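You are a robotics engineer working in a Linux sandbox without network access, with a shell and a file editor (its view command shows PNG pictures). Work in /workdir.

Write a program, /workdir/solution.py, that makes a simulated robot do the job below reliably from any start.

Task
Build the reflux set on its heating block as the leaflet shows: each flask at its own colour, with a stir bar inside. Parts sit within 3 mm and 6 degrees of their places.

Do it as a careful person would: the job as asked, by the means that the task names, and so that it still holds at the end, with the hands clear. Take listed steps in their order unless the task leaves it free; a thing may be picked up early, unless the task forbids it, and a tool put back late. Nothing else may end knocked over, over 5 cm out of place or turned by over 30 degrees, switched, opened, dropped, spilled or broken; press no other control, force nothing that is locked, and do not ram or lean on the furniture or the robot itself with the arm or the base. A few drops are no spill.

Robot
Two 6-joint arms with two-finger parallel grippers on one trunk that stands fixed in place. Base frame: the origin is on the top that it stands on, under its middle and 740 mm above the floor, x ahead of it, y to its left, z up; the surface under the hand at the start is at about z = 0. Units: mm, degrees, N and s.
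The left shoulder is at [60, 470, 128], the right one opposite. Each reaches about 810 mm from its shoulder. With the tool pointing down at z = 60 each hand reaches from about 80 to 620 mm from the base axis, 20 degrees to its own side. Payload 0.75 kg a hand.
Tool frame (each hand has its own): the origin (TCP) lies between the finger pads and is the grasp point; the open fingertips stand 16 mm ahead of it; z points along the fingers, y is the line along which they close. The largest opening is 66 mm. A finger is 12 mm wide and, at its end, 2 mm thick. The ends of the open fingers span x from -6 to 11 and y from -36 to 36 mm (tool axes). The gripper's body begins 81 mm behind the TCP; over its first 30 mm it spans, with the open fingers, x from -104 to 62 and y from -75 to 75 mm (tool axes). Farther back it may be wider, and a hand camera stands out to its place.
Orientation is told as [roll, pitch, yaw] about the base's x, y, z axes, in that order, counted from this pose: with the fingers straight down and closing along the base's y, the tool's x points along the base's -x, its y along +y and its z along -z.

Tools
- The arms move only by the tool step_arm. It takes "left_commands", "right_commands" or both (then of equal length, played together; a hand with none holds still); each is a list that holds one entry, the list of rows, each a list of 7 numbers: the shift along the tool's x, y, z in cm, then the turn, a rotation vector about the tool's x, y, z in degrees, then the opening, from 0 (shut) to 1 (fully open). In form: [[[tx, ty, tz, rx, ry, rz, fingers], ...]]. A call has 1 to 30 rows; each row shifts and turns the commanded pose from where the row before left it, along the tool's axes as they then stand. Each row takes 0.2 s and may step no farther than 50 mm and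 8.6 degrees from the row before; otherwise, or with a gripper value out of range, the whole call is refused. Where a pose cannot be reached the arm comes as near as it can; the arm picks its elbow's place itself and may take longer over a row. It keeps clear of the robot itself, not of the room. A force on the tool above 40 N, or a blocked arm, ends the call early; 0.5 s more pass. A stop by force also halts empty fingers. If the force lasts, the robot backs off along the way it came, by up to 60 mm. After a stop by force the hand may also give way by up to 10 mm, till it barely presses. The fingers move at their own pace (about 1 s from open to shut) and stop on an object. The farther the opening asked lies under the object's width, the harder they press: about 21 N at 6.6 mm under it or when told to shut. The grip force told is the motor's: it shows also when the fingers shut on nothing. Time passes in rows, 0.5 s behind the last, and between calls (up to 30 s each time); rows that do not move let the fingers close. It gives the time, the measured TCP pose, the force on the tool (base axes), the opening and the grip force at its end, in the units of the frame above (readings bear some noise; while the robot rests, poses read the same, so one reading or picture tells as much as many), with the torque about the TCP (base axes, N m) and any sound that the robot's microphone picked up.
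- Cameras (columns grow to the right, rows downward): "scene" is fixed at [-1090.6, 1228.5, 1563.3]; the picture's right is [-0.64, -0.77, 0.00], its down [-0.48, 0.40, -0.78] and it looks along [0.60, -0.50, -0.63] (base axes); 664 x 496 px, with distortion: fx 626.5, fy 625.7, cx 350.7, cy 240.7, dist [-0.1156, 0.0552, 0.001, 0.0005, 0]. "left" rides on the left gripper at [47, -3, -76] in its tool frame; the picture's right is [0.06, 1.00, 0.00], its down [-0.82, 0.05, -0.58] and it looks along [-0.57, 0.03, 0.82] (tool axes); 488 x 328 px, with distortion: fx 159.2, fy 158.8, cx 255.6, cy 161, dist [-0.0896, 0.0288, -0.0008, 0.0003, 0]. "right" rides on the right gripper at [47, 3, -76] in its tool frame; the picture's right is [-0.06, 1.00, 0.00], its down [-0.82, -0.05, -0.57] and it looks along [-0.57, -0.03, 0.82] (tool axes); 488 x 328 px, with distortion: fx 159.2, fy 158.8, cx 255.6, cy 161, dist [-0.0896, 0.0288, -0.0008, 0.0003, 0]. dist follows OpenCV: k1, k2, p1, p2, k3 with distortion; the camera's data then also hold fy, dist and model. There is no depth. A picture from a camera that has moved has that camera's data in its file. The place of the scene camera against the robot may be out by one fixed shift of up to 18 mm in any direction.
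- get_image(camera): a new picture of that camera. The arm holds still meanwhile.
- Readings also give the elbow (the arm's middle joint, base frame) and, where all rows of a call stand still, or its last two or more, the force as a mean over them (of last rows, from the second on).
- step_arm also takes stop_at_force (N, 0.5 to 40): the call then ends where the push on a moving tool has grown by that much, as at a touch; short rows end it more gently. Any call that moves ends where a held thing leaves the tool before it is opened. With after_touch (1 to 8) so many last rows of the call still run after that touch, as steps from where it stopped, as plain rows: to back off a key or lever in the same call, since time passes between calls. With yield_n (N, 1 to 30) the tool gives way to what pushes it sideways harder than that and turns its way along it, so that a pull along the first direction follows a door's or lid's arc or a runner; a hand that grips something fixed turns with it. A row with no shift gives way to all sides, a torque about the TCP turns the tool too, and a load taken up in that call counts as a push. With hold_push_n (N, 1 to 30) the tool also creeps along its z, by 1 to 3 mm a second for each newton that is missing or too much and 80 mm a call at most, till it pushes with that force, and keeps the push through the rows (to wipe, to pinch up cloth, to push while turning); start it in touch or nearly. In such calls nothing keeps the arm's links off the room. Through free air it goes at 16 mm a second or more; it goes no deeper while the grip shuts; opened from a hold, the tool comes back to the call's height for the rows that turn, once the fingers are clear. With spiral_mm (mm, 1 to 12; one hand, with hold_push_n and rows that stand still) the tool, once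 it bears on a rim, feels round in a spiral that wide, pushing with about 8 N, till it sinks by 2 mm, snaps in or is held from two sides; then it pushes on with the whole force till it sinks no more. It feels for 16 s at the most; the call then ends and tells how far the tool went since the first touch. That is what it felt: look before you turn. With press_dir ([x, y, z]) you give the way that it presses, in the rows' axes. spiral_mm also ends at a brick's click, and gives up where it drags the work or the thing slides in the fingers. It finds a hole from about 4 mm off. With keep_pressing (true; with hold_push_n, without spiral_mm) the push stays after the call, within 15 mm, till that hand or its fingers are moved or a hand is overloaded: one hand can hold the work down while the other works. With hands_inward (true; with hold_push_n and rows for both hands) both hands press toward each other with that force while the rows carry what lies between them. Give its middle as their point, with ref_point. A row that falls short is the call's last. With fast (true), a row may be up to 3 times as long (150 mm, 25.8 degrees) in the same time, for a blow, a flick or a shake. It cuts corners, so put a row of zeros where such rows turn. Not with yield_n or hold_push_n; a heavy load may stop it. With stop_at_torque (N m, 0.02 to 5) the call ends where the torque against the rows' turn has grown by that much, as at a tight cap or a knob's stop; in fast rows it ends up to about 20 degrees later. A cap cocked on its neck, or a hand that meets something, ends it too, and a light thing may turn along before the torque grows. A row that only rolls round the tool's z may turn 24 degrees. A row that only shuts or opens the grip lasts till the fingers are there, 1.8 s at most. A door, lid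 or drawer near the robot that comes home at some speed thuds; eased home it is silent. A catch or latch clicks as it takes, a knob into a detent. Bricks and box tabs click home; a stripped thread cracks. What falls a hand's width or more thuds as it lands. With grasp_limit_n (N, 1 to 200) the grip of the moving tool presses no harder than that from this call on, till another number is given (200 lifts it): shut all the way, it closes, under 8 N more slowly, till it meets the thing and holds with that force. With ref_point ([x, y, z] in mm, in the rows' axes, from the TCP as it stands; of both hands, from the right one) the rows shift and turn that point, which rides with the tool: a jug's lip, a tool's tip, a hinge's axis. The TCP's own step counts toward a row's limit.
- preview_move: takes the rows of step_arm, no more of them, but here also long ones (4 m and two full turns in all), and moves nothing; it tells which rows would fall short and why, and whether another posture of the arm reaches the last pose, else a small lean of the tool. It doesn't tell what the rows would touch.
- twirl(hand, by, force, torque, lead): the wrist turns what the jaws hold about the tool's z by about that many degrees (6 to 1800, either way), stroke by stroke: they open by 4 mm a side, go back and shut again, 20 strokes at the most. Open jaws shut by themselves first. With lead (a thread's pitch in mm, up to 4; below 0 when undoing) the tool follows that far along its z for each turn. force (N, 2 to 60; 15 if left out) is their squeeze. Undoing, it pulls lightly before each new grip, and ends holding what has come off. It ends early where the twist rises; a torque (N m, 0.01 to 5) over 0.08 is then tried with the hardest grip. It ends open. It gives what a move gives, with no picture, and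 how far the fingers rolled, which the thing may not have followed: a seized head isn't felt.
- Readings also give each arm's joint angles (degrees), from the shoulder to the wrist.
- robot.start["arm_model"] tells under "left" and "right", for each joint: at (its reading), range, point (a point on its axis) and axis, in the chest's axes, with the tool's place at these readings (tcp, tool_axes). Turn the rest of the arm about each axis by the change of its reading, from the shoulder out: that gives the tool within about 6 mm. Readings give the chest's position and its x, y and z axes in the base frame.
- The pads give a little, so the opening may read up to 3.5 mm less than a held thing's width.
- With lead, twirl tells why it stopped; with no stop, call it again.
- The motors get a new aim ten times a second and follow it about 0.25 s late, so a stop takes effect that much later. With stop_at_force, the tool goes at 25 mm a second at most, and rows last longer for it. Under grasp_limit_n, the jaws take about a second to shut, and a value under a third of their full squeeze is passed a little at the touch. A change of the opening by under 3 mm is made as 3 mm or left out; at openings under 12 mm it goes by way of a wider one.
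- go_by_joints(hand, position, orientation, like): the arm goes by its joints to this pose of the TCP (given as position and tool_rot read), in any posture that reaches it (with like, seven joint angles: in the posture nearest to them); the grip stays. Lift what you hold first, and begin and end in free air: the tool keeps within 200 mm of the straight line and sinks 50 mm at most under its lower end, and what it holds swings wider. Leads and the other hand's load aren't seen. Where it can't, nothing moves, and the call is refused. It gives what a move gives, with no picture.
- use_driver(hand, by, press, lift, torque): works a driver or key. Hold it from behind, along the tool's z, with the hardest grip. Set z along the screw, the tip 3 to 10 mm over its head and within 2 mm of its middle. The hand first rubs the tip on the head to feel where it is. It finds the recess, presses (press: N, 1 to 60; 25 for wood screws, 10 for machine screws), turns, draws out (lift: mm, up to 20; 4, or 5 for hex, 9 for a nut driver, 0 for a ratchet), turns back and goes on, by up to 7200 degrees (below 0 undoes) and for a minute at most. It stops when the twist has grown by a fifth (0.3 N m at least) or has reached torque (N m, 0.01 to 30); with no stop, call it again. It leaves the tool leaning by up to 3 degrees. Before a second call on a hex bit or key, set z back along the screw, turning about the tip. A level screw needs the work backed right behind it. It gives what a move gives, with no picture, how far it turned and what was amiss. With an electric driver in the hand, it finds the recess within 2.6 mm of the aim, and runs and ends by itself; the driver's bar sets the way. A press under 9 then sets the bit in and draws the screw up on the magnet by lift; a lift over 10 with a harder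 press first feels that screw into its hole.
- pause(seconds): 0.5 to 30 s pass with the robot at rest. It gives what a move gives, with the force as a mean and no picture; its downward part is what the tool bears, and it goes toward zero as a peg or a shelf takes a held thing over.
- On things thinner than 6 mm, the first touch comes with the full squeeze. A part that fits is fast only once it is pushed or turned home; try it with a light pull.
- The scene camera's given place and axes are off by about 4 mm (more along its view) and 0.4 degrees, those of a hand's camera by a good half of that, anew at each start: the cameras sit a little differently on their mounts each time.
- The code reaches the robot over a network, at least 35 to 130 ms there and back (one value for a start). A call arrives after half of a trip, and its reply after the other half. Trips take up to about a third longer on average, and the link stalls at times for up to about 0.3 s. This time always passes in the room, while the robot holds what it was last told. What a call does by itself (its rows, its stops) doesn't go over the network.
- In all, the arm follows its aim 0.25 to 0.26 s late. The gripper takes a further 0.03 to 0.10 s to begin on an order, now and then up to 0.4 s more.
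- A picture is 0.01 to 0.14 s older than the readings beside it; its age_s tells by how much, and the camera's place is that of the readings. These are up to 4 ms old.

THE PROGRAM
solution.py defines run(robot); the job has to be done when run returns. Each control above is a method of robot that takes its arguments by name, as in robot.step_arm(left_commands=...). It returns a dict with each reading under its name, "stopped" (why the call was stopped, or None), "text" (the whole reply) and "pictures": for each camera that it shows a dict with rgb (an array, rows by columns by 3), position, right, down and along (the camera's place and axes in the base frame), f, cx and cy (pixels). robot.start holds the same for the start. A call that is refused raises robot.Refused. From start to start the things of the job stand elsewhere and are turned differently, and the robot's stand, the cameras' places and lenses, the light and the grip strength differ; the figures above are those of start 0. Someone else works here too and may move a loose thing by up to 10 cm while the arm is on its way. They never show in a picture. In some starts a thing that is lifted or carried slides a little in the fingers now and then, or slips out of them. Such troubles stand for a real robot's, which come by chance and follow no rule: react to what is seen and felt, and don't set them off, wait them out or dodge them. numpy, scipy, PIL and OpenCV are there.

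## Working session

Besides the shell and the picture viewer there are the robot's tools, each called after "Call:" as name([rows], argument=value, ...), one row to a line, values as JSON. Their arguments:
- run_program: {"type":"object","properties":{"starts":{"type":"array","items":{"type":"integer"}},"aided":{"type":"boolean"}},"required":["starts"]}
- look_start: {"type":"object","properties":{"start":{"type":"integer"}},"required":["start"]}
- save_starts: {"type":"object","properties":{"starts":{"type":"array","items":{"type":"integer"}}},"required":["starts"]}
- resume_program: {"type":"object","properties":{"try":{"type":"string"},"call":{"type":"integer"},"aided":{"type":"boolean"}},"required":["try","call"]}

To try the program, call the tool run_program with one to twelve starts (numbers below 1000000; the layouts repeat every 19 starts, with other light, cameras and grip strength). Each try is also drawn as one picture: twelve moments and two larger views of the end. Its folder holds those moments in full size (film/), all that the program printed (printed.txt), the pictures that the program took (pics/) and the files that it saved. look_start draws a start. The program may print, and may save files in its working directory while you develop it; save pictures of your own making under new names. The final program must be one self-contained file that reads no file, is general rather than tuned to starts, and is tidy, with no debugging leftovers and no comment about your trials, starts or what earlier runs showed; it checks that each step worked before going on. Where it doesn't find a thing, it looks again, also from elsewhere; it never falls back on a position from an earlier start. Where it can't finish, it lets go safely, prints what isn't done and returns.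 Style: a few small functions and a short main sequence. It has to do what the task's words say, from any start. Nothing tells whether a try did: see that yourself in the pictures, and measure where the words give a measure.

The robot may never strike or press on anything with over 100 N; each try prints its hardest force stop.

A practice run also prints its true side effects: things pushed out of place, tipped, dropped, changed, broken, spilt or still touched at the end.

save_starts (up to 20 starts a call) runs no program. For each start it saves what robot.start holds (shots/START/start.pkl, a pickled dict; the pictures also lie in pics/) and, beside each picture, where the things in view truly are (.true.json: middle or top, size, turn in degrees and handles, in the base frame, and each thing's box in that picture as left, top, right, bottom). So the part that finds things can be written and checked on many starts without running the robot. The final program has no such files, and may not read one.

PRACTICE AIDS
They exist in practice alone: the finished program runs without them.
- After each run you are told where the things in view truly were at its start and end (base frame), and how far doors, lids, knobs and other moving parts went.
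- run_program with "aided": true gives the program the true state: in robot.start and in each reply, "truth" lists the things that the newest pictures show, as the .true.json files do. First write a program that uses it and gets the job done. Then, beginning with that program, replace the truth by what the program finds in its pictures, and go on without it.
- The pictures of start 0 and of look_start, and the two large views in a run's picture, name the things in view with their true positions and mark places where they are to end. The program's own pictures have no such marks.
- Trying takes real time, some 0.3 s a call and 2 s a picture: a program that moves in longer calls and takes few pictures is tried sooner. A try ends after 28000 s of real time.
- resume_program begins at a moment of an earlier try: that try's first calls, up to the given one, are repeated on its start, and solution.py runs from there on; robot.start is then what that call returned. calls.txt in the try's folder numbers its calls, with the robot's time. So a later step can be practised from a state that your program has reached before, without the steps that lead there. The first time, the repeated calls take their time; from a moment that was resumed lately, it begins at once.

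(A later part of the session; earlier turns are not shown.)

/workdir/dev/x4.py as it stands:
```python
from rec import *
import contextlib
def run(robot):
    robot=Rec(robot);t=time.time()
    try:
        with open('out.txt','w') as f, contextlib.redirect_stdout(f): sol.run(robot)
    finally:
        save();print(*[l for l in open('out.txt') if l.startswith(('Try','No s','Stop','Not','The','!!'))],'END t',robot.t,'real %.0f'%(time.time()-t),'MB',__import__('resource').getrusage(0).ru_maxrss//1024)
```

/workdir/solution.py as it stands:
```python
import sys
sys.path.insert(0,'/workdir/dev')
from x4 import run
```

Call:
run_program(starts=[372,374,379,380,381,382,383,384,385,386,387,388], aided=true)

```text
start 372: the program ran to its end; ended at 1296 s after 810 calls; force stops 0; side effects: none; picture: runs/032_start372/film.png
truly, at the start (base frame, mm): red-banded flask middle [479.0, 283.0, 34.0], turned -118.0 degrees; short stir bar middle [146.0, 282.0, 4.0], turned -85.0 degrees; air condenser middle [374.0, -104.0, 70.0], turned -102.0 degrees; blue-banded flask middle [266.0, 486.0, 34.0], turned -55.0 degrees; short stir bar middle [75.0, 272.0, 4.0], turned -16.0 degrees; air condenser middle [362.0, -158.0, 70.0], turned -102.0 degrees; guard tube middle [105.0, -70.0, 11.0], turned 96.0 degrees; green-banded flask middle [407.0, 239.0, 34.0], turned 91.0 degrees; short stir bar middle [186.0, 238.0, 4.0], turned 118.0 degrees; air condenser middle [351.0, -211.0, 70.0], turned -102.0 degrees; guard tube middle [272.0, -307.0, 34.0], turned -23.0 degrees; dial thermometer middle [454.0, -215.0, 8.0], turned 7.0 degrees; condenser stand middle [362.0, -158.0, 15.0], turned -102.0 degrees; guard tube stand middle [168.0, -148.0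, 17.0], turned -99.0 degrees; stir bar stand middle [258.0, 350.0, 7.0], turned -90.0 degrees; reflux leaflet middle [633.0, 0.0, 133.0], turned -93.0 degrees
truly, at the end (base frame, mm): red-banded flask middle [308.0, 180.0, 81.0], turned -162.0 degrees; air condenser middle [308.0, 180.0, 155.0], turned -168.0 degrees; guard tube middle [307.0, 179.0, 229.0], turned 88.0 degrees; blue-banded flask middle [309.0, 113.0, 81.0], turned 168.0 degrees; air condenser middle [309.0, 44.0, 155.0], turned -54.0 degrees; guard tube middle [309.0, 43.0, 229.0], turned 8.0 degrees; green-banded flask middle [309.0, 44.0, 81.0], turned 51.0 degrees; air condenser middle [309.0, 113.0, 155.0], turned -138.0 degrees; guard tube middle [309.0, 113.0, 229.0], turned 97.0 degrees; dial thermometer middle [308.0, -8.0, 69.0], turned 130.0 degrees; stir bar stand middle [258.0, 350.0, 7.0], turned -90.0 degrees; condenser stand middle [362.0, -158.0, 15.0], turned -103.0 degrees; guard tube stand middle [168.0, -148.0, 17.0], turned -99.0 degrees
The reflux set is built.
 END t 1296.0 real 901 MB 185

start 374: the program ran to its end; ended at 1244 s after 758 calls; force stops 0; side effects: none; picture: runs/032_start374/film.png
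truly, at the start (base frame, mm): red-banded flask middle [339.0, 257.0, 34.0], turned 3.0 degrees; short stir bar middle [381.0, 318.0, 4.0], turned -4.0 degrees; air condenser middle [313.0, -190.0, 70.0], turned -79.0 degrees; guard tube middle [376.0, 15.0, 11.0], turned 88.0 degrees; blue-banded flask middle [318.0, 459.0, 34.0], turned 88.0 degrees; short stir bar middle [304.0, 297.0, 4.0], turned -100.0 degrees; air condenser middle [323.0, -244.0, 70.0], turned -79.0 degrees; guard tube middle [335.0, -90.0, 34.0], turned 175.0 degrees; green-banded flask middle [383.0, 135.0, 34.0], turned -115.0 degrees; short stir bar middle [150.0, 152.0, 4.0], turned 162.0 degrees; air condenser middle [333.0, -298.0, 70.0], turned -79.0 degrees; guard tube middle [419.0, -263.0, 34.0], turned -117.0 degrees; dial thermometer middle [61.0, -270.0, 9.0], turned -138.0 degrees; condenser stand middle [323.0, -244.0, 15.0], turned -79.0 degrees; guard tube stand middle [99.0, -233.0, 17.0], turned -60.0 degrees; stir bar stand middle [208.0, 300.0, 7.0], turned -90.0 degrees
truly, at the end (base frame, mm): red-banded flask middle [259.0, 131.0, 81.0], turned -6.0 degrees; air condenser middle [259.0, 131.0, 155.0], turned 13.0 degrees; guard tube middle [259.0, -5.0, 229.0], turned -119.0 degrees; blue-banded flask middle [259.0, 62.0, 81.0], turned -35.0 degrees; air condenser middle [259.0, 62.0, 155.0], turned 14.0 degrees; guard tube middle [259.0, 62.0, 229.0], turned 155.0 degrees; green-banded flask middle [259.0, -5.0, 81.0], turned -154.0 degrees; air condenser middle [259.0, -5.0, 155.0], turned -107.0 degrees; guard tube middle [259.0, 131.0, 229.0], turned 3.0 degrees; dial thermometer middle [258.0, -58.0, 69.0], turned 100.0 degrees; stir bar stand middle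 [208.0, 300.0, 7.0], turned -90.0 degrees; condenser stand middle [323.0, -245.0, 15.0], turned -79.0 degrees; guard tube stand middle [99.0, -233.0, 17.0], turned -60.0 degrees
The reflux set is built.
 END t 1243.7 real 875 MB 181

start 379: the program ran to its end; ended at 1214 s after 720 calls; force stops 0; side effects: none; picture: runs/032_start379/film.png
truly, at the start (base frame, mm): red-banded flask middle [426.0, 260.0, 34.0], turned 132.0 degrees; short stir bar middle [371.0, 323.0, 4.0], turned 99.0 degrees; air condenser middle [339.0, -197.0, 70.0], turned -69.0 degrees; guard tube middle [394.0, 120.0, 34.0], turned 137.0 degrees; blue-banded flask middle [457.0, 425.0, 34.0], turned -32.0 degrees; short stir bar middle [147.0, 196.0, 4.0], turned -99.0 degrees; air condenser middle [359.0, -249.0, 70.0], turned -69.0 degrees; guard tube middle [239.0, -354.0, 34.0], turned 125.0 degrees; green-banded flask middle [334.0, 235.0, 34.0], turned -47.0 degrees; short stir bar middle [284.0, 265.0, 4.0], turned -46.0 degrees; air condenser middle [378.0, -300.0, 70.0], turned -69.0 degrees; guard tube middle [397.0, -51.0, 34.0], turned 33.0 degrees; dial thermometer middle [330.0, -58.0, 9.0], turned 6.0 degrees; condenser stand middle [359.0, -249.0, 15.0], turned -69.0 degrees; stir bar stand middle [208.0, 300.0, 7.0], turned -90.0 degrees; guard tube stand middle [222.0, -257.0, 17.0], turned -104.0 degrees
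truly, at the end (base frame, mm): red-banded flask middle [259.0, 130.0, 81.0], turned 96.0 degrees; air condenser middle [259.0, 63.0, 155.0], turned -1.0 degrees; guard tube middle [259.0, 63.0, 229.0], turned 167.0 degrees; blue-banded flask middle [259.0, 63.0, 81.0], turned -118.0 degrees; air condenser middle [257.0, -6.0, 155.0], turned -91.0 degrees; guard tube middle [257.0, -6.0, 229.0], turned 95.0 degrees; green-banded flask middle [257.0, -6.0, 81.0], turned -107.0 degrees; air condenser middle [259.0, 131.0, 155.0], turned -90.0 degrees; guard tube middle [259.0, 131.0, 229.0], turned 22.0 degrees; dial thermometer middle [258.0, -57.0, 69.0], turned 119.0 degrees; stir bar stand middle [208.0, 300.0, 7.0], turned -90.0 degrees; guard tube stand middle [222.0, -257.0, 17.0], turned -104.0 degrees; condenser stand middle [358.0, -249.0, 15.0], turned -70.0 degrees
The reflux set is built.
 END t 1214.2 real 852 MB 186

start 380: the program ran to its end; ended at 1234 s after 749 calls; force stops 0; side effects: none; picture: runs/032_start380/film.png
truly, at the start (base frame, mm): red-banded flask middle [363.0, 362.0, 34.0], turned 108.0 degrees; short stir bar middle [231.0, 376.0, 4.0], turned -156.0 degrees; air condenser middle [388.0, -200.0, 70.0], turned -96.0 degrees; guard tube middle [266.0, -178.0, 34.0], turned -111.0 degrees; blue-banded flask middle [285.0, 516.0, 34.0], turned 126.0 degrees; short stir bar middle [312.0, 271.0, 4.0], turned -27.0 degrees; air condenser middle [382.0, -255.0, 70.0], turned -96.0 degrees; guard tube middle [400.0, 67.0, 34.0], turned 143.0 degrees; green-banded flask middle [381.0, 147.0, 34.0], turned -126.0 degrees; short stir bar middle [74.0, 218.0, 4.0], turned -118.0 degrees; air condenser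 middle [376.0, -310.0, 70.0], turned -96.0 degrees; guard tube middle [281.0, -356.0, 34.0], turned 161.0 degrees; dial thermometer middle [367.0, -87.0, 9.0], turned -94.0 degrees; condenser stand middle [382.0, -255.0, 15.0], turned -96.0 degrees; guard tube stand middle [218.0, -240.0, 17.0], turned -90.0 degrees; stir bar stand middle [123.0, 216.0, 7.0], turned -116.0 degrees
truly, at the end (base frame, mm): red-banded flask middle [259.0, 130.0, 81.0], turned 90.0 degrees; short stir bar middle [260.0, -13.0, 54.0], turned -107.0 degrees; air condenser middle [259.0, 130.0, 155.0], turned 11.0 degrees; guard tube middle [258.0, -5.0, 229.0], turned -163.0 degrees; blue-banded flask middle [259.0, 63.0, 81.0], turned -43.0 degrees; air condenser middle [259.0, 63.0, 155.0], turned 8.0 degrees; guard tube middle [258.0, 130.0, 229.0], turned 147.0 degrees; green-banded flask middle [259.0, -5.0, 81.0], turned -142.0 degrees; air condenser middle [258.0, -5.0, 155.0], turned -103.0 degrees; guard tube middle [259.0, 63.0, 229.0], turned -59.0 degrees; dial thermometer middle [258.0, -58.0, 69.0], turned -135.0 degrees; guard tube stand middle [218.0, -240.0, 17.0], turned -90.0 degrees; condenser stand middle [382.0, -255.0, 15.0], turned -96.0 degrees; stir bar stand middle [123.0, 216.0, 7.0], turned -116.0 degrees
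The reflux set is built.
 END t 1234.0 real 844 MB 185

start 381: the program ran to its end; ended at 1218 s after 741 calls; force stops 0; side effects: none; picture: runs/032_start381/film.png
truly, at the start (base frame, mm): red-banded flask middle [291.0, 271.0, 34.0], turned -98.0 degrees; short stir bar middle [309.0, 381.0, 4.0], turned 142.0 degrees; air condenser middle [284.0, -150.0, 70.0], turned -86.0 degrees; guard tube middle [72.0, -187.0, 34.0], turned 175.0 degrees; blue-banded flask middle [251.0, 366.0, 34.0], turned 98.0 degrees; short stir bar middle [13.0, 222.0, 4.0], turned -33.0 degrees; air condenser middle [288.0, -204.0, 70.0], turned -86.0 degrees; guard tube middle [320.0, -355.0, 34.0], turned -111.0 degrees; green-banded flask middle [395.0, 138.0, 34.0], turned -158.0 degrees; short stir bar middle [225.0, 216.0, 4.0], turned -98.0 degrees; air condenser middle [291.0, -259.0, 70.0], turned -86.0 degrees; guard tube middle [60.0, -257.0, 34.0], turned 18.0 degrees; dial thermometer middle [387.0, -105.0, 8.0], turned -156.0 degrees; condenser stand middle [288.0, -204.0, 15.0], turned -86.0 degrees; guard tube stand middle [168.0, -240.0, 17.0], turned -90.0 degrees; reflux leaflet middle [557.0, 55.0, 133.0], turned -90.0 degrees
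truly, at the end (base frame, mm): red-banded flask middle [209.0, 131.0, 81.0], turned -97.0 degrees; air condenser middle [209.0, 131.0, 155.0], turned 28.0 degrees; guard tube middle [209.0, 131.0, 229.0], turned 97.0 degrees; blue-banded flask middle [208.0, 63.0, 81.0], turned -11.0 degrees; air condenser middle [208.0, -5.0, 155.0], turned -31.0 degrees; guard tube middle [208.0, 63.0, 229.0], turned -131.0 degrees; green-banded flask middle [208.0, -5.0, 81.0], turned 167.0 degrees; air condenser middle [208.0, 63.0, 155.0], turned -106.0 degrees; guard tube middle [208.0, -5.0, 229.0], turned 52.0 degrees; dial thermometer middle [208.0, -58.0, 69.0], turned 151.0 degrees; stir bar stand middle [158.0, 300.0, 7.0], turned -90.0 degrees; guard tube stand middle [168.0, -240.0, 17.0], turned -90.0 degrees; condenser stand middle [288.0, -205.0, 15.0], turned -86.0 degrees
The reflux set is built.
 END t 1218.4 real 839 MB 184

start 382: the program ran to its end; ended at 1190 s after 744 calls; force stops 0; side effects: none; picture: runs/032_start382/film.png
truly, at the start (base frame, mm): red-banded flask middle [362.0, 335.0, 34.0], turned -96.0 degrees; short stir bar middle [258.0, 390.0, 18.0], turned -90.0 degrees; air condenser middle [469.0, -59.0, 70.0], turned -111.0 degrees; guard tube middle [212.0, -252.0, 34.0], turned -54.0 degrees; blue-banded flask middle [438.0, 425.0, 34.0], turned -60.0 degrees; short stir bar middle [113.0, 282.0, 4.0], turned -174.0 degrees; air condenser middle [449.0, -110.0, 70.0], turned -111.0 degrees; guard tube middle [475.0, 91.0, 34.0], turned -42.0 degrees; green-banded flask middle [473.0, 174.0, 34.0], turned 73.0 degrees; short stir bar middle [156.0, 120.0, 4.0], turned 110.0 degrees; air condenser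 middle [429.0, -162.0, 70.0], turned -111.0 degrees; guard tube middle [241.0, -144.0, 34.0], turned 93.0 degrees; dial thermometer middle [381.0, -88.0, 9.0], turned 1.0 degrees; stir bar stand middle [258.0, 350.0, 7.0], turned -90.0 degrees; guard tube stand middle [286.0, -241.0, 17.0], turned -84.0 degrees; condenser stand middle [449.0, -110.0, 15.0], turned -111.0 degrees
truly, at the end (base frame, mm): red-banded flask middle [307.0, 181.0, 81.0], turned -97.0 degrees; air condenser middle [309.0, 44.0, 155.0], turned -87.0 degrees; guard tube middle [309.0, 112.0, 229.0], turned -153.0 degrees; blue-banded flask middle [309.0, 113.0, 81.0], turned -114.0 degrees; air condenser middle [309.0, 113.0, 155.0], turned -94.0 degrees; guard tube middle [307.0, 180.0, 229.0], turned -73.0 degrees; green-banded flask middle [309.0, 44.0, 81.0], turned 34.0 degrees; air condenser middle [307.0, 180.0, 155.0], turned -138.0 degrees; guard tube middle [308.0, 45.0, 229.0], turned 40.0 degrees; dial thermometer middle [308.0, -8.0, 69.0], turned 67.0 degrees; stir bar stand middle [258.0, 350.0, 7.0], turned -90.0 degrees; guard tube stand middle [286.0, -241.0, 17.0], turned -84.0 degrees
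The reflux set is built.
 END t 1189.9 real 836 MB 182

start 383: the program ran to its end; ended at 1251 s after 770 calls; force stops 0; side effects: none; picture: runs/032_start383/film.png
truly, at the start (base frame, mm): red-banded flask middle [451.0, 269.0, 34.0], turned -56.0 degrees; short stir bar middle [137.0, 324.0, 4.0], turned -168.0 degrees; air condenser middle [419.0, -150.0, 70.0], turned -121.0 degrees; guard tube middle [352.0, -327.0, 34.0], turned -28.0 degrees; blue-banded flask middle [375.0, 370.0, 34.0], turned -124.0 degrees; short stir bar middle [388.0, 234.0, 4.0], turned -89.0 degrees; air condenser middle [390.0, -197.0, 70.0], turned -121.0 degrees; guard tube middle [240.0, -306.0, 34.0], turned 110.0 degrees; green-banded flask middle [372.0, 300.0, 34.0], turned -74.0 degrees; short stir bar middle [202.0, 231.0, 4.0], turned 25.0 degrees; air condenser middle [362.0, -244.0, 70.0], turned -121.0 degrees; guard tube middle [439.0, -36.0, 34.0], turned 134.0 degrees; dial thermometer middle [198.0, -103.0, 9.0], turned -85.0 degrees; guard tube stand middle [268.0, -190.0, 17.0], turned -90.0 degrees; condenser stand middle [390.0, -197.0, 15.0], turned -121.0 degrees; stir bar stand middle [258.0, 350.0, 7.0], turned -90.0 degrees
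truly, at the end (base frame, mm): red-banded flask middle [309.0, 181.0, 81.0], turned -92.0 degrees; air condenser middle [308.0, 45.0, 155.0], turned -123.0 degrees; guard tube middle [309.0, 181.0, 229.0], turned 117.0 degrees; blue-banded flask middle [307.0, 112.0, 81.0], turned -117.0 degrees; air condenser middle [307.0, 113.0, 155.0], turned -77.0 degrees; guard tube middle [308.0, 45.0, 229.0], turned -101.0 degrees; green-banded flask middle [309.0, 45.0, 81.0], turned -90.0 degrees; air condenser middle [309.0, 181.0, 155.0], turned -156.0 degrees; guard tube middle [307.0, 112.0, 229.0], turned 119.0 degrees; dial thermometer middle [308.0, -8.0, 69.0], turned 156.0 degrees; stir bar stand middle [258.0, 350.0, 7.0], turned -90.0 degrees; guard tube stand middle [268.0, -190.0, 17.0], turned -90.0 degrees; condenser stand middle [390.0, -197.0, 15.0], turned -121.0 degrees
The reflux set is built.
 END t 1251.0 real 867 MB 188

start 384: the program ran to its end; ended at 1240 s after 791 calls; force stops 0; side effects: none; picture: runs/032_start384/film.png
truly, at the start (base frame, mm): red-banded flask middle [438.0, 252.0, 34.0], turned -133.0 degrees; short stir bar middle [273.0, 441.0, 4.0], turned -135.0 degrees; air condenser middle [434.0, -134.0, 70.0], turned -88.0 degrees; guard tube middle [173.0, -282.0, 34.0], turned 162.0 degrees; blue-banded flask middle [375.0, 392.0, 34.0], turned 144.0 degrees; short stir bar middle [147.0, 347.0, 4.0], turned 174.0 degrees; air condenser middle [437.0, -189.0, 70.0], turned -88.0 degrees; guard tube middle [473.0, -13.0, 34.0], turned 149.0 degrees; green-banded flask middle [360.0, 318.0, 34.0], turned -64.0 degrees; short stir bar middle [295.0, 278.0, 4.0], turned 101.0 degrees; air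 condenser middle [439.0, -244.0, 70.0], turned -88.0 degrees; guard tube middle [265.0, -65.0, 34.0], turned 43.0 degrees; dial thermometer middle [302.0, -378.0, 9.0], turned -164.0 degrees; guard tube stand middle [330.0, -229.0, 17.0], turned -85.0 degrees; condenser stand middle [437.0, -189.0, 15.0], turned -88.0 degrees; stir bar stand middle [258.0, 350.0, 7.0], turned -90.0 degrees
truly, at the end (base frame, mm): red-banded flask middle [308.0, 181.0, 81.0], turned -158.0 degrees; air condenser middle [308.0, 181.0, 155.0], turned 38.0 degrees; guard tube middle [308.0, 180.0, 229.0], turned -89.0 degrees; blue-banded flask middle [309.0, 111.0, 81.0], turned 68.0 degrees; air condenser middle [309.0, 111.0, 155.0], turned 0.0 degrees; guard tube middle [309.0, 111.0, 229.0], turned 159.0 degrees; green-banded flask middle [308.0, 45.0, 81.0], turned -149.0 degrees; air condenser middle [308.0, 45.0, 155.0], turned -90.0 degrees; guard tube middle [308.0, 45.0, 229.0], turned 41.0 degrees; dial thermometer middle [308.0, -8.0, 69.0], turned 147.0 degrees; stir bar stand middle [258.0, 350.0, 7.0], turned -90.0 degrees; guard tube stand middle [330.0, -229.0, 17.0], turned -85.0 degrees; condenser stand middle [437.0, -189.0, 15.0], turned -88.0 degrees
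The reflux set is built.
 END t 1239.7 real 873 MB 185

start 385: the program ran to its end; ended at 1248 s after 776 calls; force stops 0; side effects: none; picture: runs/032_start385/film.png
truly, at the start (base frame, mm): red-banded flask middle [412.0, 257.0, 34.0], turned 36.0 degrees; short stir bar middle [118.0, 286.0, 4.0], turned 135.0 degrees; air condenser middle [445.0, -66.0, 70.0], turned -95.0 degrees; guard tube middle [408.0, 95.0, 34.0], turned -105.0 degrees; blue-banded flask middle [368.0, 488.0, 34.0], turned 58.0 degrees; short stir bar middle [79.0, 265.0, 4.0], turned -114.0 degrees; air condenser middle [441.0, -121.0, 70.0], turned -95.0 degrees; guard tube middle [172.0, -232.0, 34.0], turned -164.0 degrees; green-banded flask middle [336.0, 270.0, 34.0], turned 151.0 degrees; short stir bar middle [67.0, 184.0, 4.0], turned 142.0 degrees; air condenser middle [437.0, -176.0, 70.0], turned -95.0 degrees; guard tube middle [224.0, -69.0, 34.0], turned -115.0 degrees; dial thermometer middle [304.0, -333.0, 9.0], turned -142.0 degrees; condenser stand middle [441.0, -121.0, 15.0], turned -95.0 degrees; guard tube stand middle [326.0, -193.0, 17.0], turned -102.0 degrees; stir bar stand middle [258.0, 350.0, 7.0], turned -90.0 degrees
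truly, at the end (base frame, mm): red-banded flask middle [307.0, 180.0, 81.0], turned 14.0 degrees; air condenser middle [309.0, 44.0, 155.0], turned -67.0 degrees; guard tube middle [307.0, 113.0, 229.0], turned -103.0 degrees; blue-banded flask middle [308.0, 113.0, 81.0], turned 54.0 degrees; air condenser middle [307.0, 113.0, 155.0], turned -96.0 degrees; guard tube middle [307.0, 180.0, 229.0], turned 128.0 degrees; green-banded flask middle [309.0, 44.0, 81.0], turned 175.0 degrees; air condenser middle [307.0, 180.0, 155.0], turned -127.0 degrees; guard tube middle [309.0, 44.0, 229.0], turned -94.0 degrees; dial thermometer middle [308.0, -7.0, 69.0], turned 133.0 degrees; stir bar stand middle [258.0, 350.0, 7.0], turned -90.0 degrees; guard tube stand middle [326.0, -193.0, 17.0], turned -102.0 degrees
The reflux set is built.
 END t 1247.6 real 882 MB 185

start 386: the program ran to its end; ended at 1180 s after 734 calls; force stops 0; side effects: none; picture: runs/032_start386/film.png
truly, at the start (base frame, mm): red-banded flask middle [325.0, 372.0, 34.0], turned -98.0 degrees; short stir bar middle [216.0, 366.0, 4.0], turned -21.0 degrees; air condenser middle [318.0, -169.0, 70.0], turned -95.0 degrees; guard tube middle [398.0, -279.0, 34.0], turned -104.0 degrees; blue-banded flask middle [366.0, 293.0, 34.0], turned 74.0 degrees; short stir bar middle [117.0, 223.0, 18.0], turned -94.0 degrees; air condenser middle [314.0, -224.0, 70.0], turned -95.0 degrees; guard tube middle [129.0, -322.0, 34.0], turned 139.0 degrees; green-banded flask middle [290.0, 259.0, 34.0], turned 73.0 degrees; short stir bar middle [237.0, 230.0, 4.0], turned -48.0 degrees; air condenser middle [310.0, -279.0, 70.0], turned -95.0 degrees; guard tube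 middle [343.0, -52.0, 34.0], turned 150.0 degrees; dial thermometer middle [401.0, -197.0, 9.0], turned 147.0 degrees; condenser stand middle [314.0, -224.0, 15.0], turned -95.0 degrees; reflux leaflet middle [529.0, 116.0, 133.0], turned -97.0 degrees; guard tube stand middle [218.0, -240.0, 17.0], turned -90.0 degrees
truly, at the end (base frame, mm): red-banded flask middle [259.0, 129.0, 81.0], turned -84.0 degrees; air condenser middle [259.0, 129.0, 155.0], turned -7.0 degrees; guard tube middle [259.0, 129.0, 229.0], turned 14.0 degrees; blue-banded flask middle [259.0, 62.0, 81.0], turned 50.0 degrees; air condenser middle [259.0, 62.0, 155.0], turned 3.0 degrees; guard tube middle [259.0, 62.0, 229.0], turned 79.0 degrees; green-banded flask middle [257.0, -6.0, 81.0], turned 99.0 degrees; air condenser middle [257.0, -6.0, 155.0], turned -121.0 degrees; guard tube middle [257.0, -6.0, 229.0], turned 120.0 degrees; dial thermometer middle [258.0, -58.0, 69.0], turned 100.0 degrees; guard tube stand middle [218.0, -240.0, 17.0], turned -90.0 degrees; condenser stand middle [314.0, -224.0, 15.0], turned -95.0 degrees; stir bar stand middle [117.0, 224.0, 7.0], turned -94.0 degrees
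The reflux set is built.
 END t 1179.6 real 839 MB 188

start 387: the program ran to its end; ended at 1268 s after 772 calls; force stops 0; side effects: none; picture: runs/032_start387/film.png
truly, at the start (base frame, mm): red-banded flask middle [402.0, 303.0, 34.0], turned -85.0 degrees; short stir bar middle [150.0, 351.0, 4.0], turned 23.0 degrees; air condenser middle [362.0, -209.0, 70.0], turned -79.0 degrees; guard tube middle [182.0, -242.0, 34.0], turned -40.0 degrees; blue-banded flask middle [231.0, 397.0, 34.0], turned 96.0 degrees; short stir bar middle [168.0, 214.0, 18.0], turned -72.0 degrees; air condenser middle [373.0, -263.0, 70.0], turned -79.0 degrees; guard tube middle [278.0, -156.0, 34.0], turned 159.0 degrees; green-banded flask middle [414.0, 156.0, 34.0], turned 34.0 degrees; short stir bar middle [412.0, 79.0, 4.0], turned -33.0 degrees; air condenser middle [383.0, -317.0, 70.0], turned -79.0 degrees; guard tube middle [448.0, -223.0, 34.0], turned 163.0 degrees; dial thermometer middle [484.0, -175.0, 9.0], turned -89.0 degrees; condenser stand middle [373.0, -263.0, 15.0], turned -79.0 degrees; guard tube stand middle [268.0, -290.0, 17.0], turned -90.0 degrees; stir bar stand middle [168.0, 214.0, 7.0], turned -72.0 degrees
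truly, at the end (base frame, mm): red-banded flask middle [309.0, 80.0, 81.0], turned -93.0 degrees; air condenser middle [309.0, 80.0, 155.0], turned -7.0 degrees; guard tube middle [307.0, 12.0, 229.0], turned 11.0 degrees; blue-banded flask middle [308.0, 12.0, 81.0], turned 137.0 degrees; air condenser middle [309.0, -56.0, 155.0], turned -27.0 degrees; guard tube middle [309.0, -55.0, 229.0], turned 159.0 degrees; green-banded flask middle [309.0, -56.0, 81.0], turned -11.0 degrees; air condenser middle [308.0, 12.0, 155.0], turned -108.0 degrees; guard tube middle [308.0, 80.0, 229.0], turned 157.0 degrees; dial thermometer middle [308.0, -108.0, 69.0], turned 92.0 degrees; guard tube stand middle [268.0, -290.0, 17.0], turned -90.0 degrees; condenser stand middle [373.0, -263.0, 15.0], turned -79.0 degrees; stir bar stand middle [168.0, 216.0, 7.0], turned -72.0 degrees
The reflux set is built.
 END t 1268.4 real 886 MB 183

start 388: the program ran to its end; ended at 1256 s after 775 calls; force stops 0; side effects: none; picture: runs/032_start388/film.png
truly, at the start (base frame, mm): red-banded flask middle [360.0, 284.0, 34.0], turned -63.0 degrees; short stir bar middle [219.0, 329.0, 4.0], turned -176.0 degrees; air condenser middle [258.0, -169.0, 70.0], turned -78.0 degrees; guard tube middle [-38.0, -134.0, 11.0], turned 104.0 degrees; blue-banded flask middle [278.0, 342.0, 34.0], turned -85.0 degrees; short stir bar middle [236.0, 215.0, 4.0], turned -123.0 degrees; air condenser middle [270.0, -223.0, 70.0], turned -78.0 degrees; guard tube middle [339.0, -66.0, 34.0], turned 33.0 degrees; green-banded flask middle [368.0, 90.0, 34.0], turned -119.0 degrees; short stir bar middle [75.0, 198.0, 4.0], turned -168.0 degrees; air condenser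 middle [281.0, -277.0, 70.0], turned -78.0 degrees; guard tube middle [350.0, -166.0, 34.0], turned 2.0 degrees; dial thermometer middle [323.0, -346.0, 9.0], turned -12.0 degrees; condenser stand middle [270.0, -223.0, 15.0], turned -78.0 degrees; reflux leaflet middle [546.0, 1.0, 133.0], turned -86.0 degrees; guard tube stand middle [54.0, -200.0, 17.0], turned -76.0 degrees
truly, at the end (base frame, mm): red-banded flask middle [207.0, 131.0, 81.0], turned -82.0 degrees; air condenser middle [207.0, 131.0, 155.0], turned 17.0 degrees; guard tube middle [207.0, -7.0, 229.0], turned -127.0 degrees; blue-banded flask middle [208.0, 63.0, 81.0], turned -90.0 degrees; short stir bar middle [208.0, 1.0, 54.0], turned -64.0 degrees; air condenser middle [207.0, -7.0, 155.0], turned -19.0 degrees; guard tube middle [208.0, 63.0, 229.0], turned 30.0 degrees; green-banded flask middle [207.0, -7.0, 81.0], turned -143.0 degrees; air condenser middle [208.0, 63.0, 155.0], turned -112.0 degrees; guard tube middle [207.0, 132.0, 229.0], turned -1.0 degrees; dial thermometer middle [208.0, -58.0, 69.0], turned 143.0 degrees; stir bar stand middle [158.0, 300.0, 7.0], turned -90.0 degrees; condenser stand middle [270.0, -223.0, 15.0], turned -78.0 degrees; guard tube stand middle [54.0, -200.0, 17.0], turned -76.0 degrees
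The reflux set is built.
 END t 1255.9 real 872 MB 187
```

```bash
cd /workdir; cat build.sh final.sh; ls versions; wc -l src/*.py
```

```text
#!/bin/sh
cd /workdir; cat src/[a-z]_*.py > dev/sol.py
#!/bin/sh
cd /workdir; cat src/[a-z]_*.py | grep -v '#D$' > dev/final.py; python3 -c "import ast;ast.parse(open('/workdir/dev/final.py').read())"; wc -l dev/final.py
src_v1
v1.py
  109 src/a_core.py
  126 src/b_arm.py
  242 src/c_view.py
  181 src/d_parts.py
  167 src/e_plan.py
  144 src/f_find.py
  128 src/g_job.py
   60 src/h_hands.py
  284 src/i_moves.py
  114 src/j_main.py
 1555 total
```

```bash
cd /workdir; ./build.sh; ./final.sh; cp dev/final.py solution.py; cp dev/final.py versions/v2.py; cp -r src versions/src_v2; grep -n -i -E "LOG|trace|#D|truth|open\(|pickle|import " solution.py; awk 'length>124' solution.py | wc -l; python3 -m pyflakes solution.py 2>&1 | head
```

```text
1525 dev/final.py
5:from collections import Counter, namedtuple
6:from contextlib import suppress
7:from copy import copy
8:from itertools import permutations, product
10:import cv2
11:import numpy as np
12:from numpy.linalg import inv, norm
13:from scipy.ndimage import maximum_filter
14:from scipy.spatial.transform import Rotation
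261:        dark = cv2.morphologyEx(np.uint8(level < 0.36 * np.percentile(level, 80)), cv2.MORPH_OPEN, np.ones((5, 5)))
423:        return np.log(level.clip(0.3, 2.2)) * (1 if look == "bright" else -1)
0
python3.13: No module named pyflakes
```

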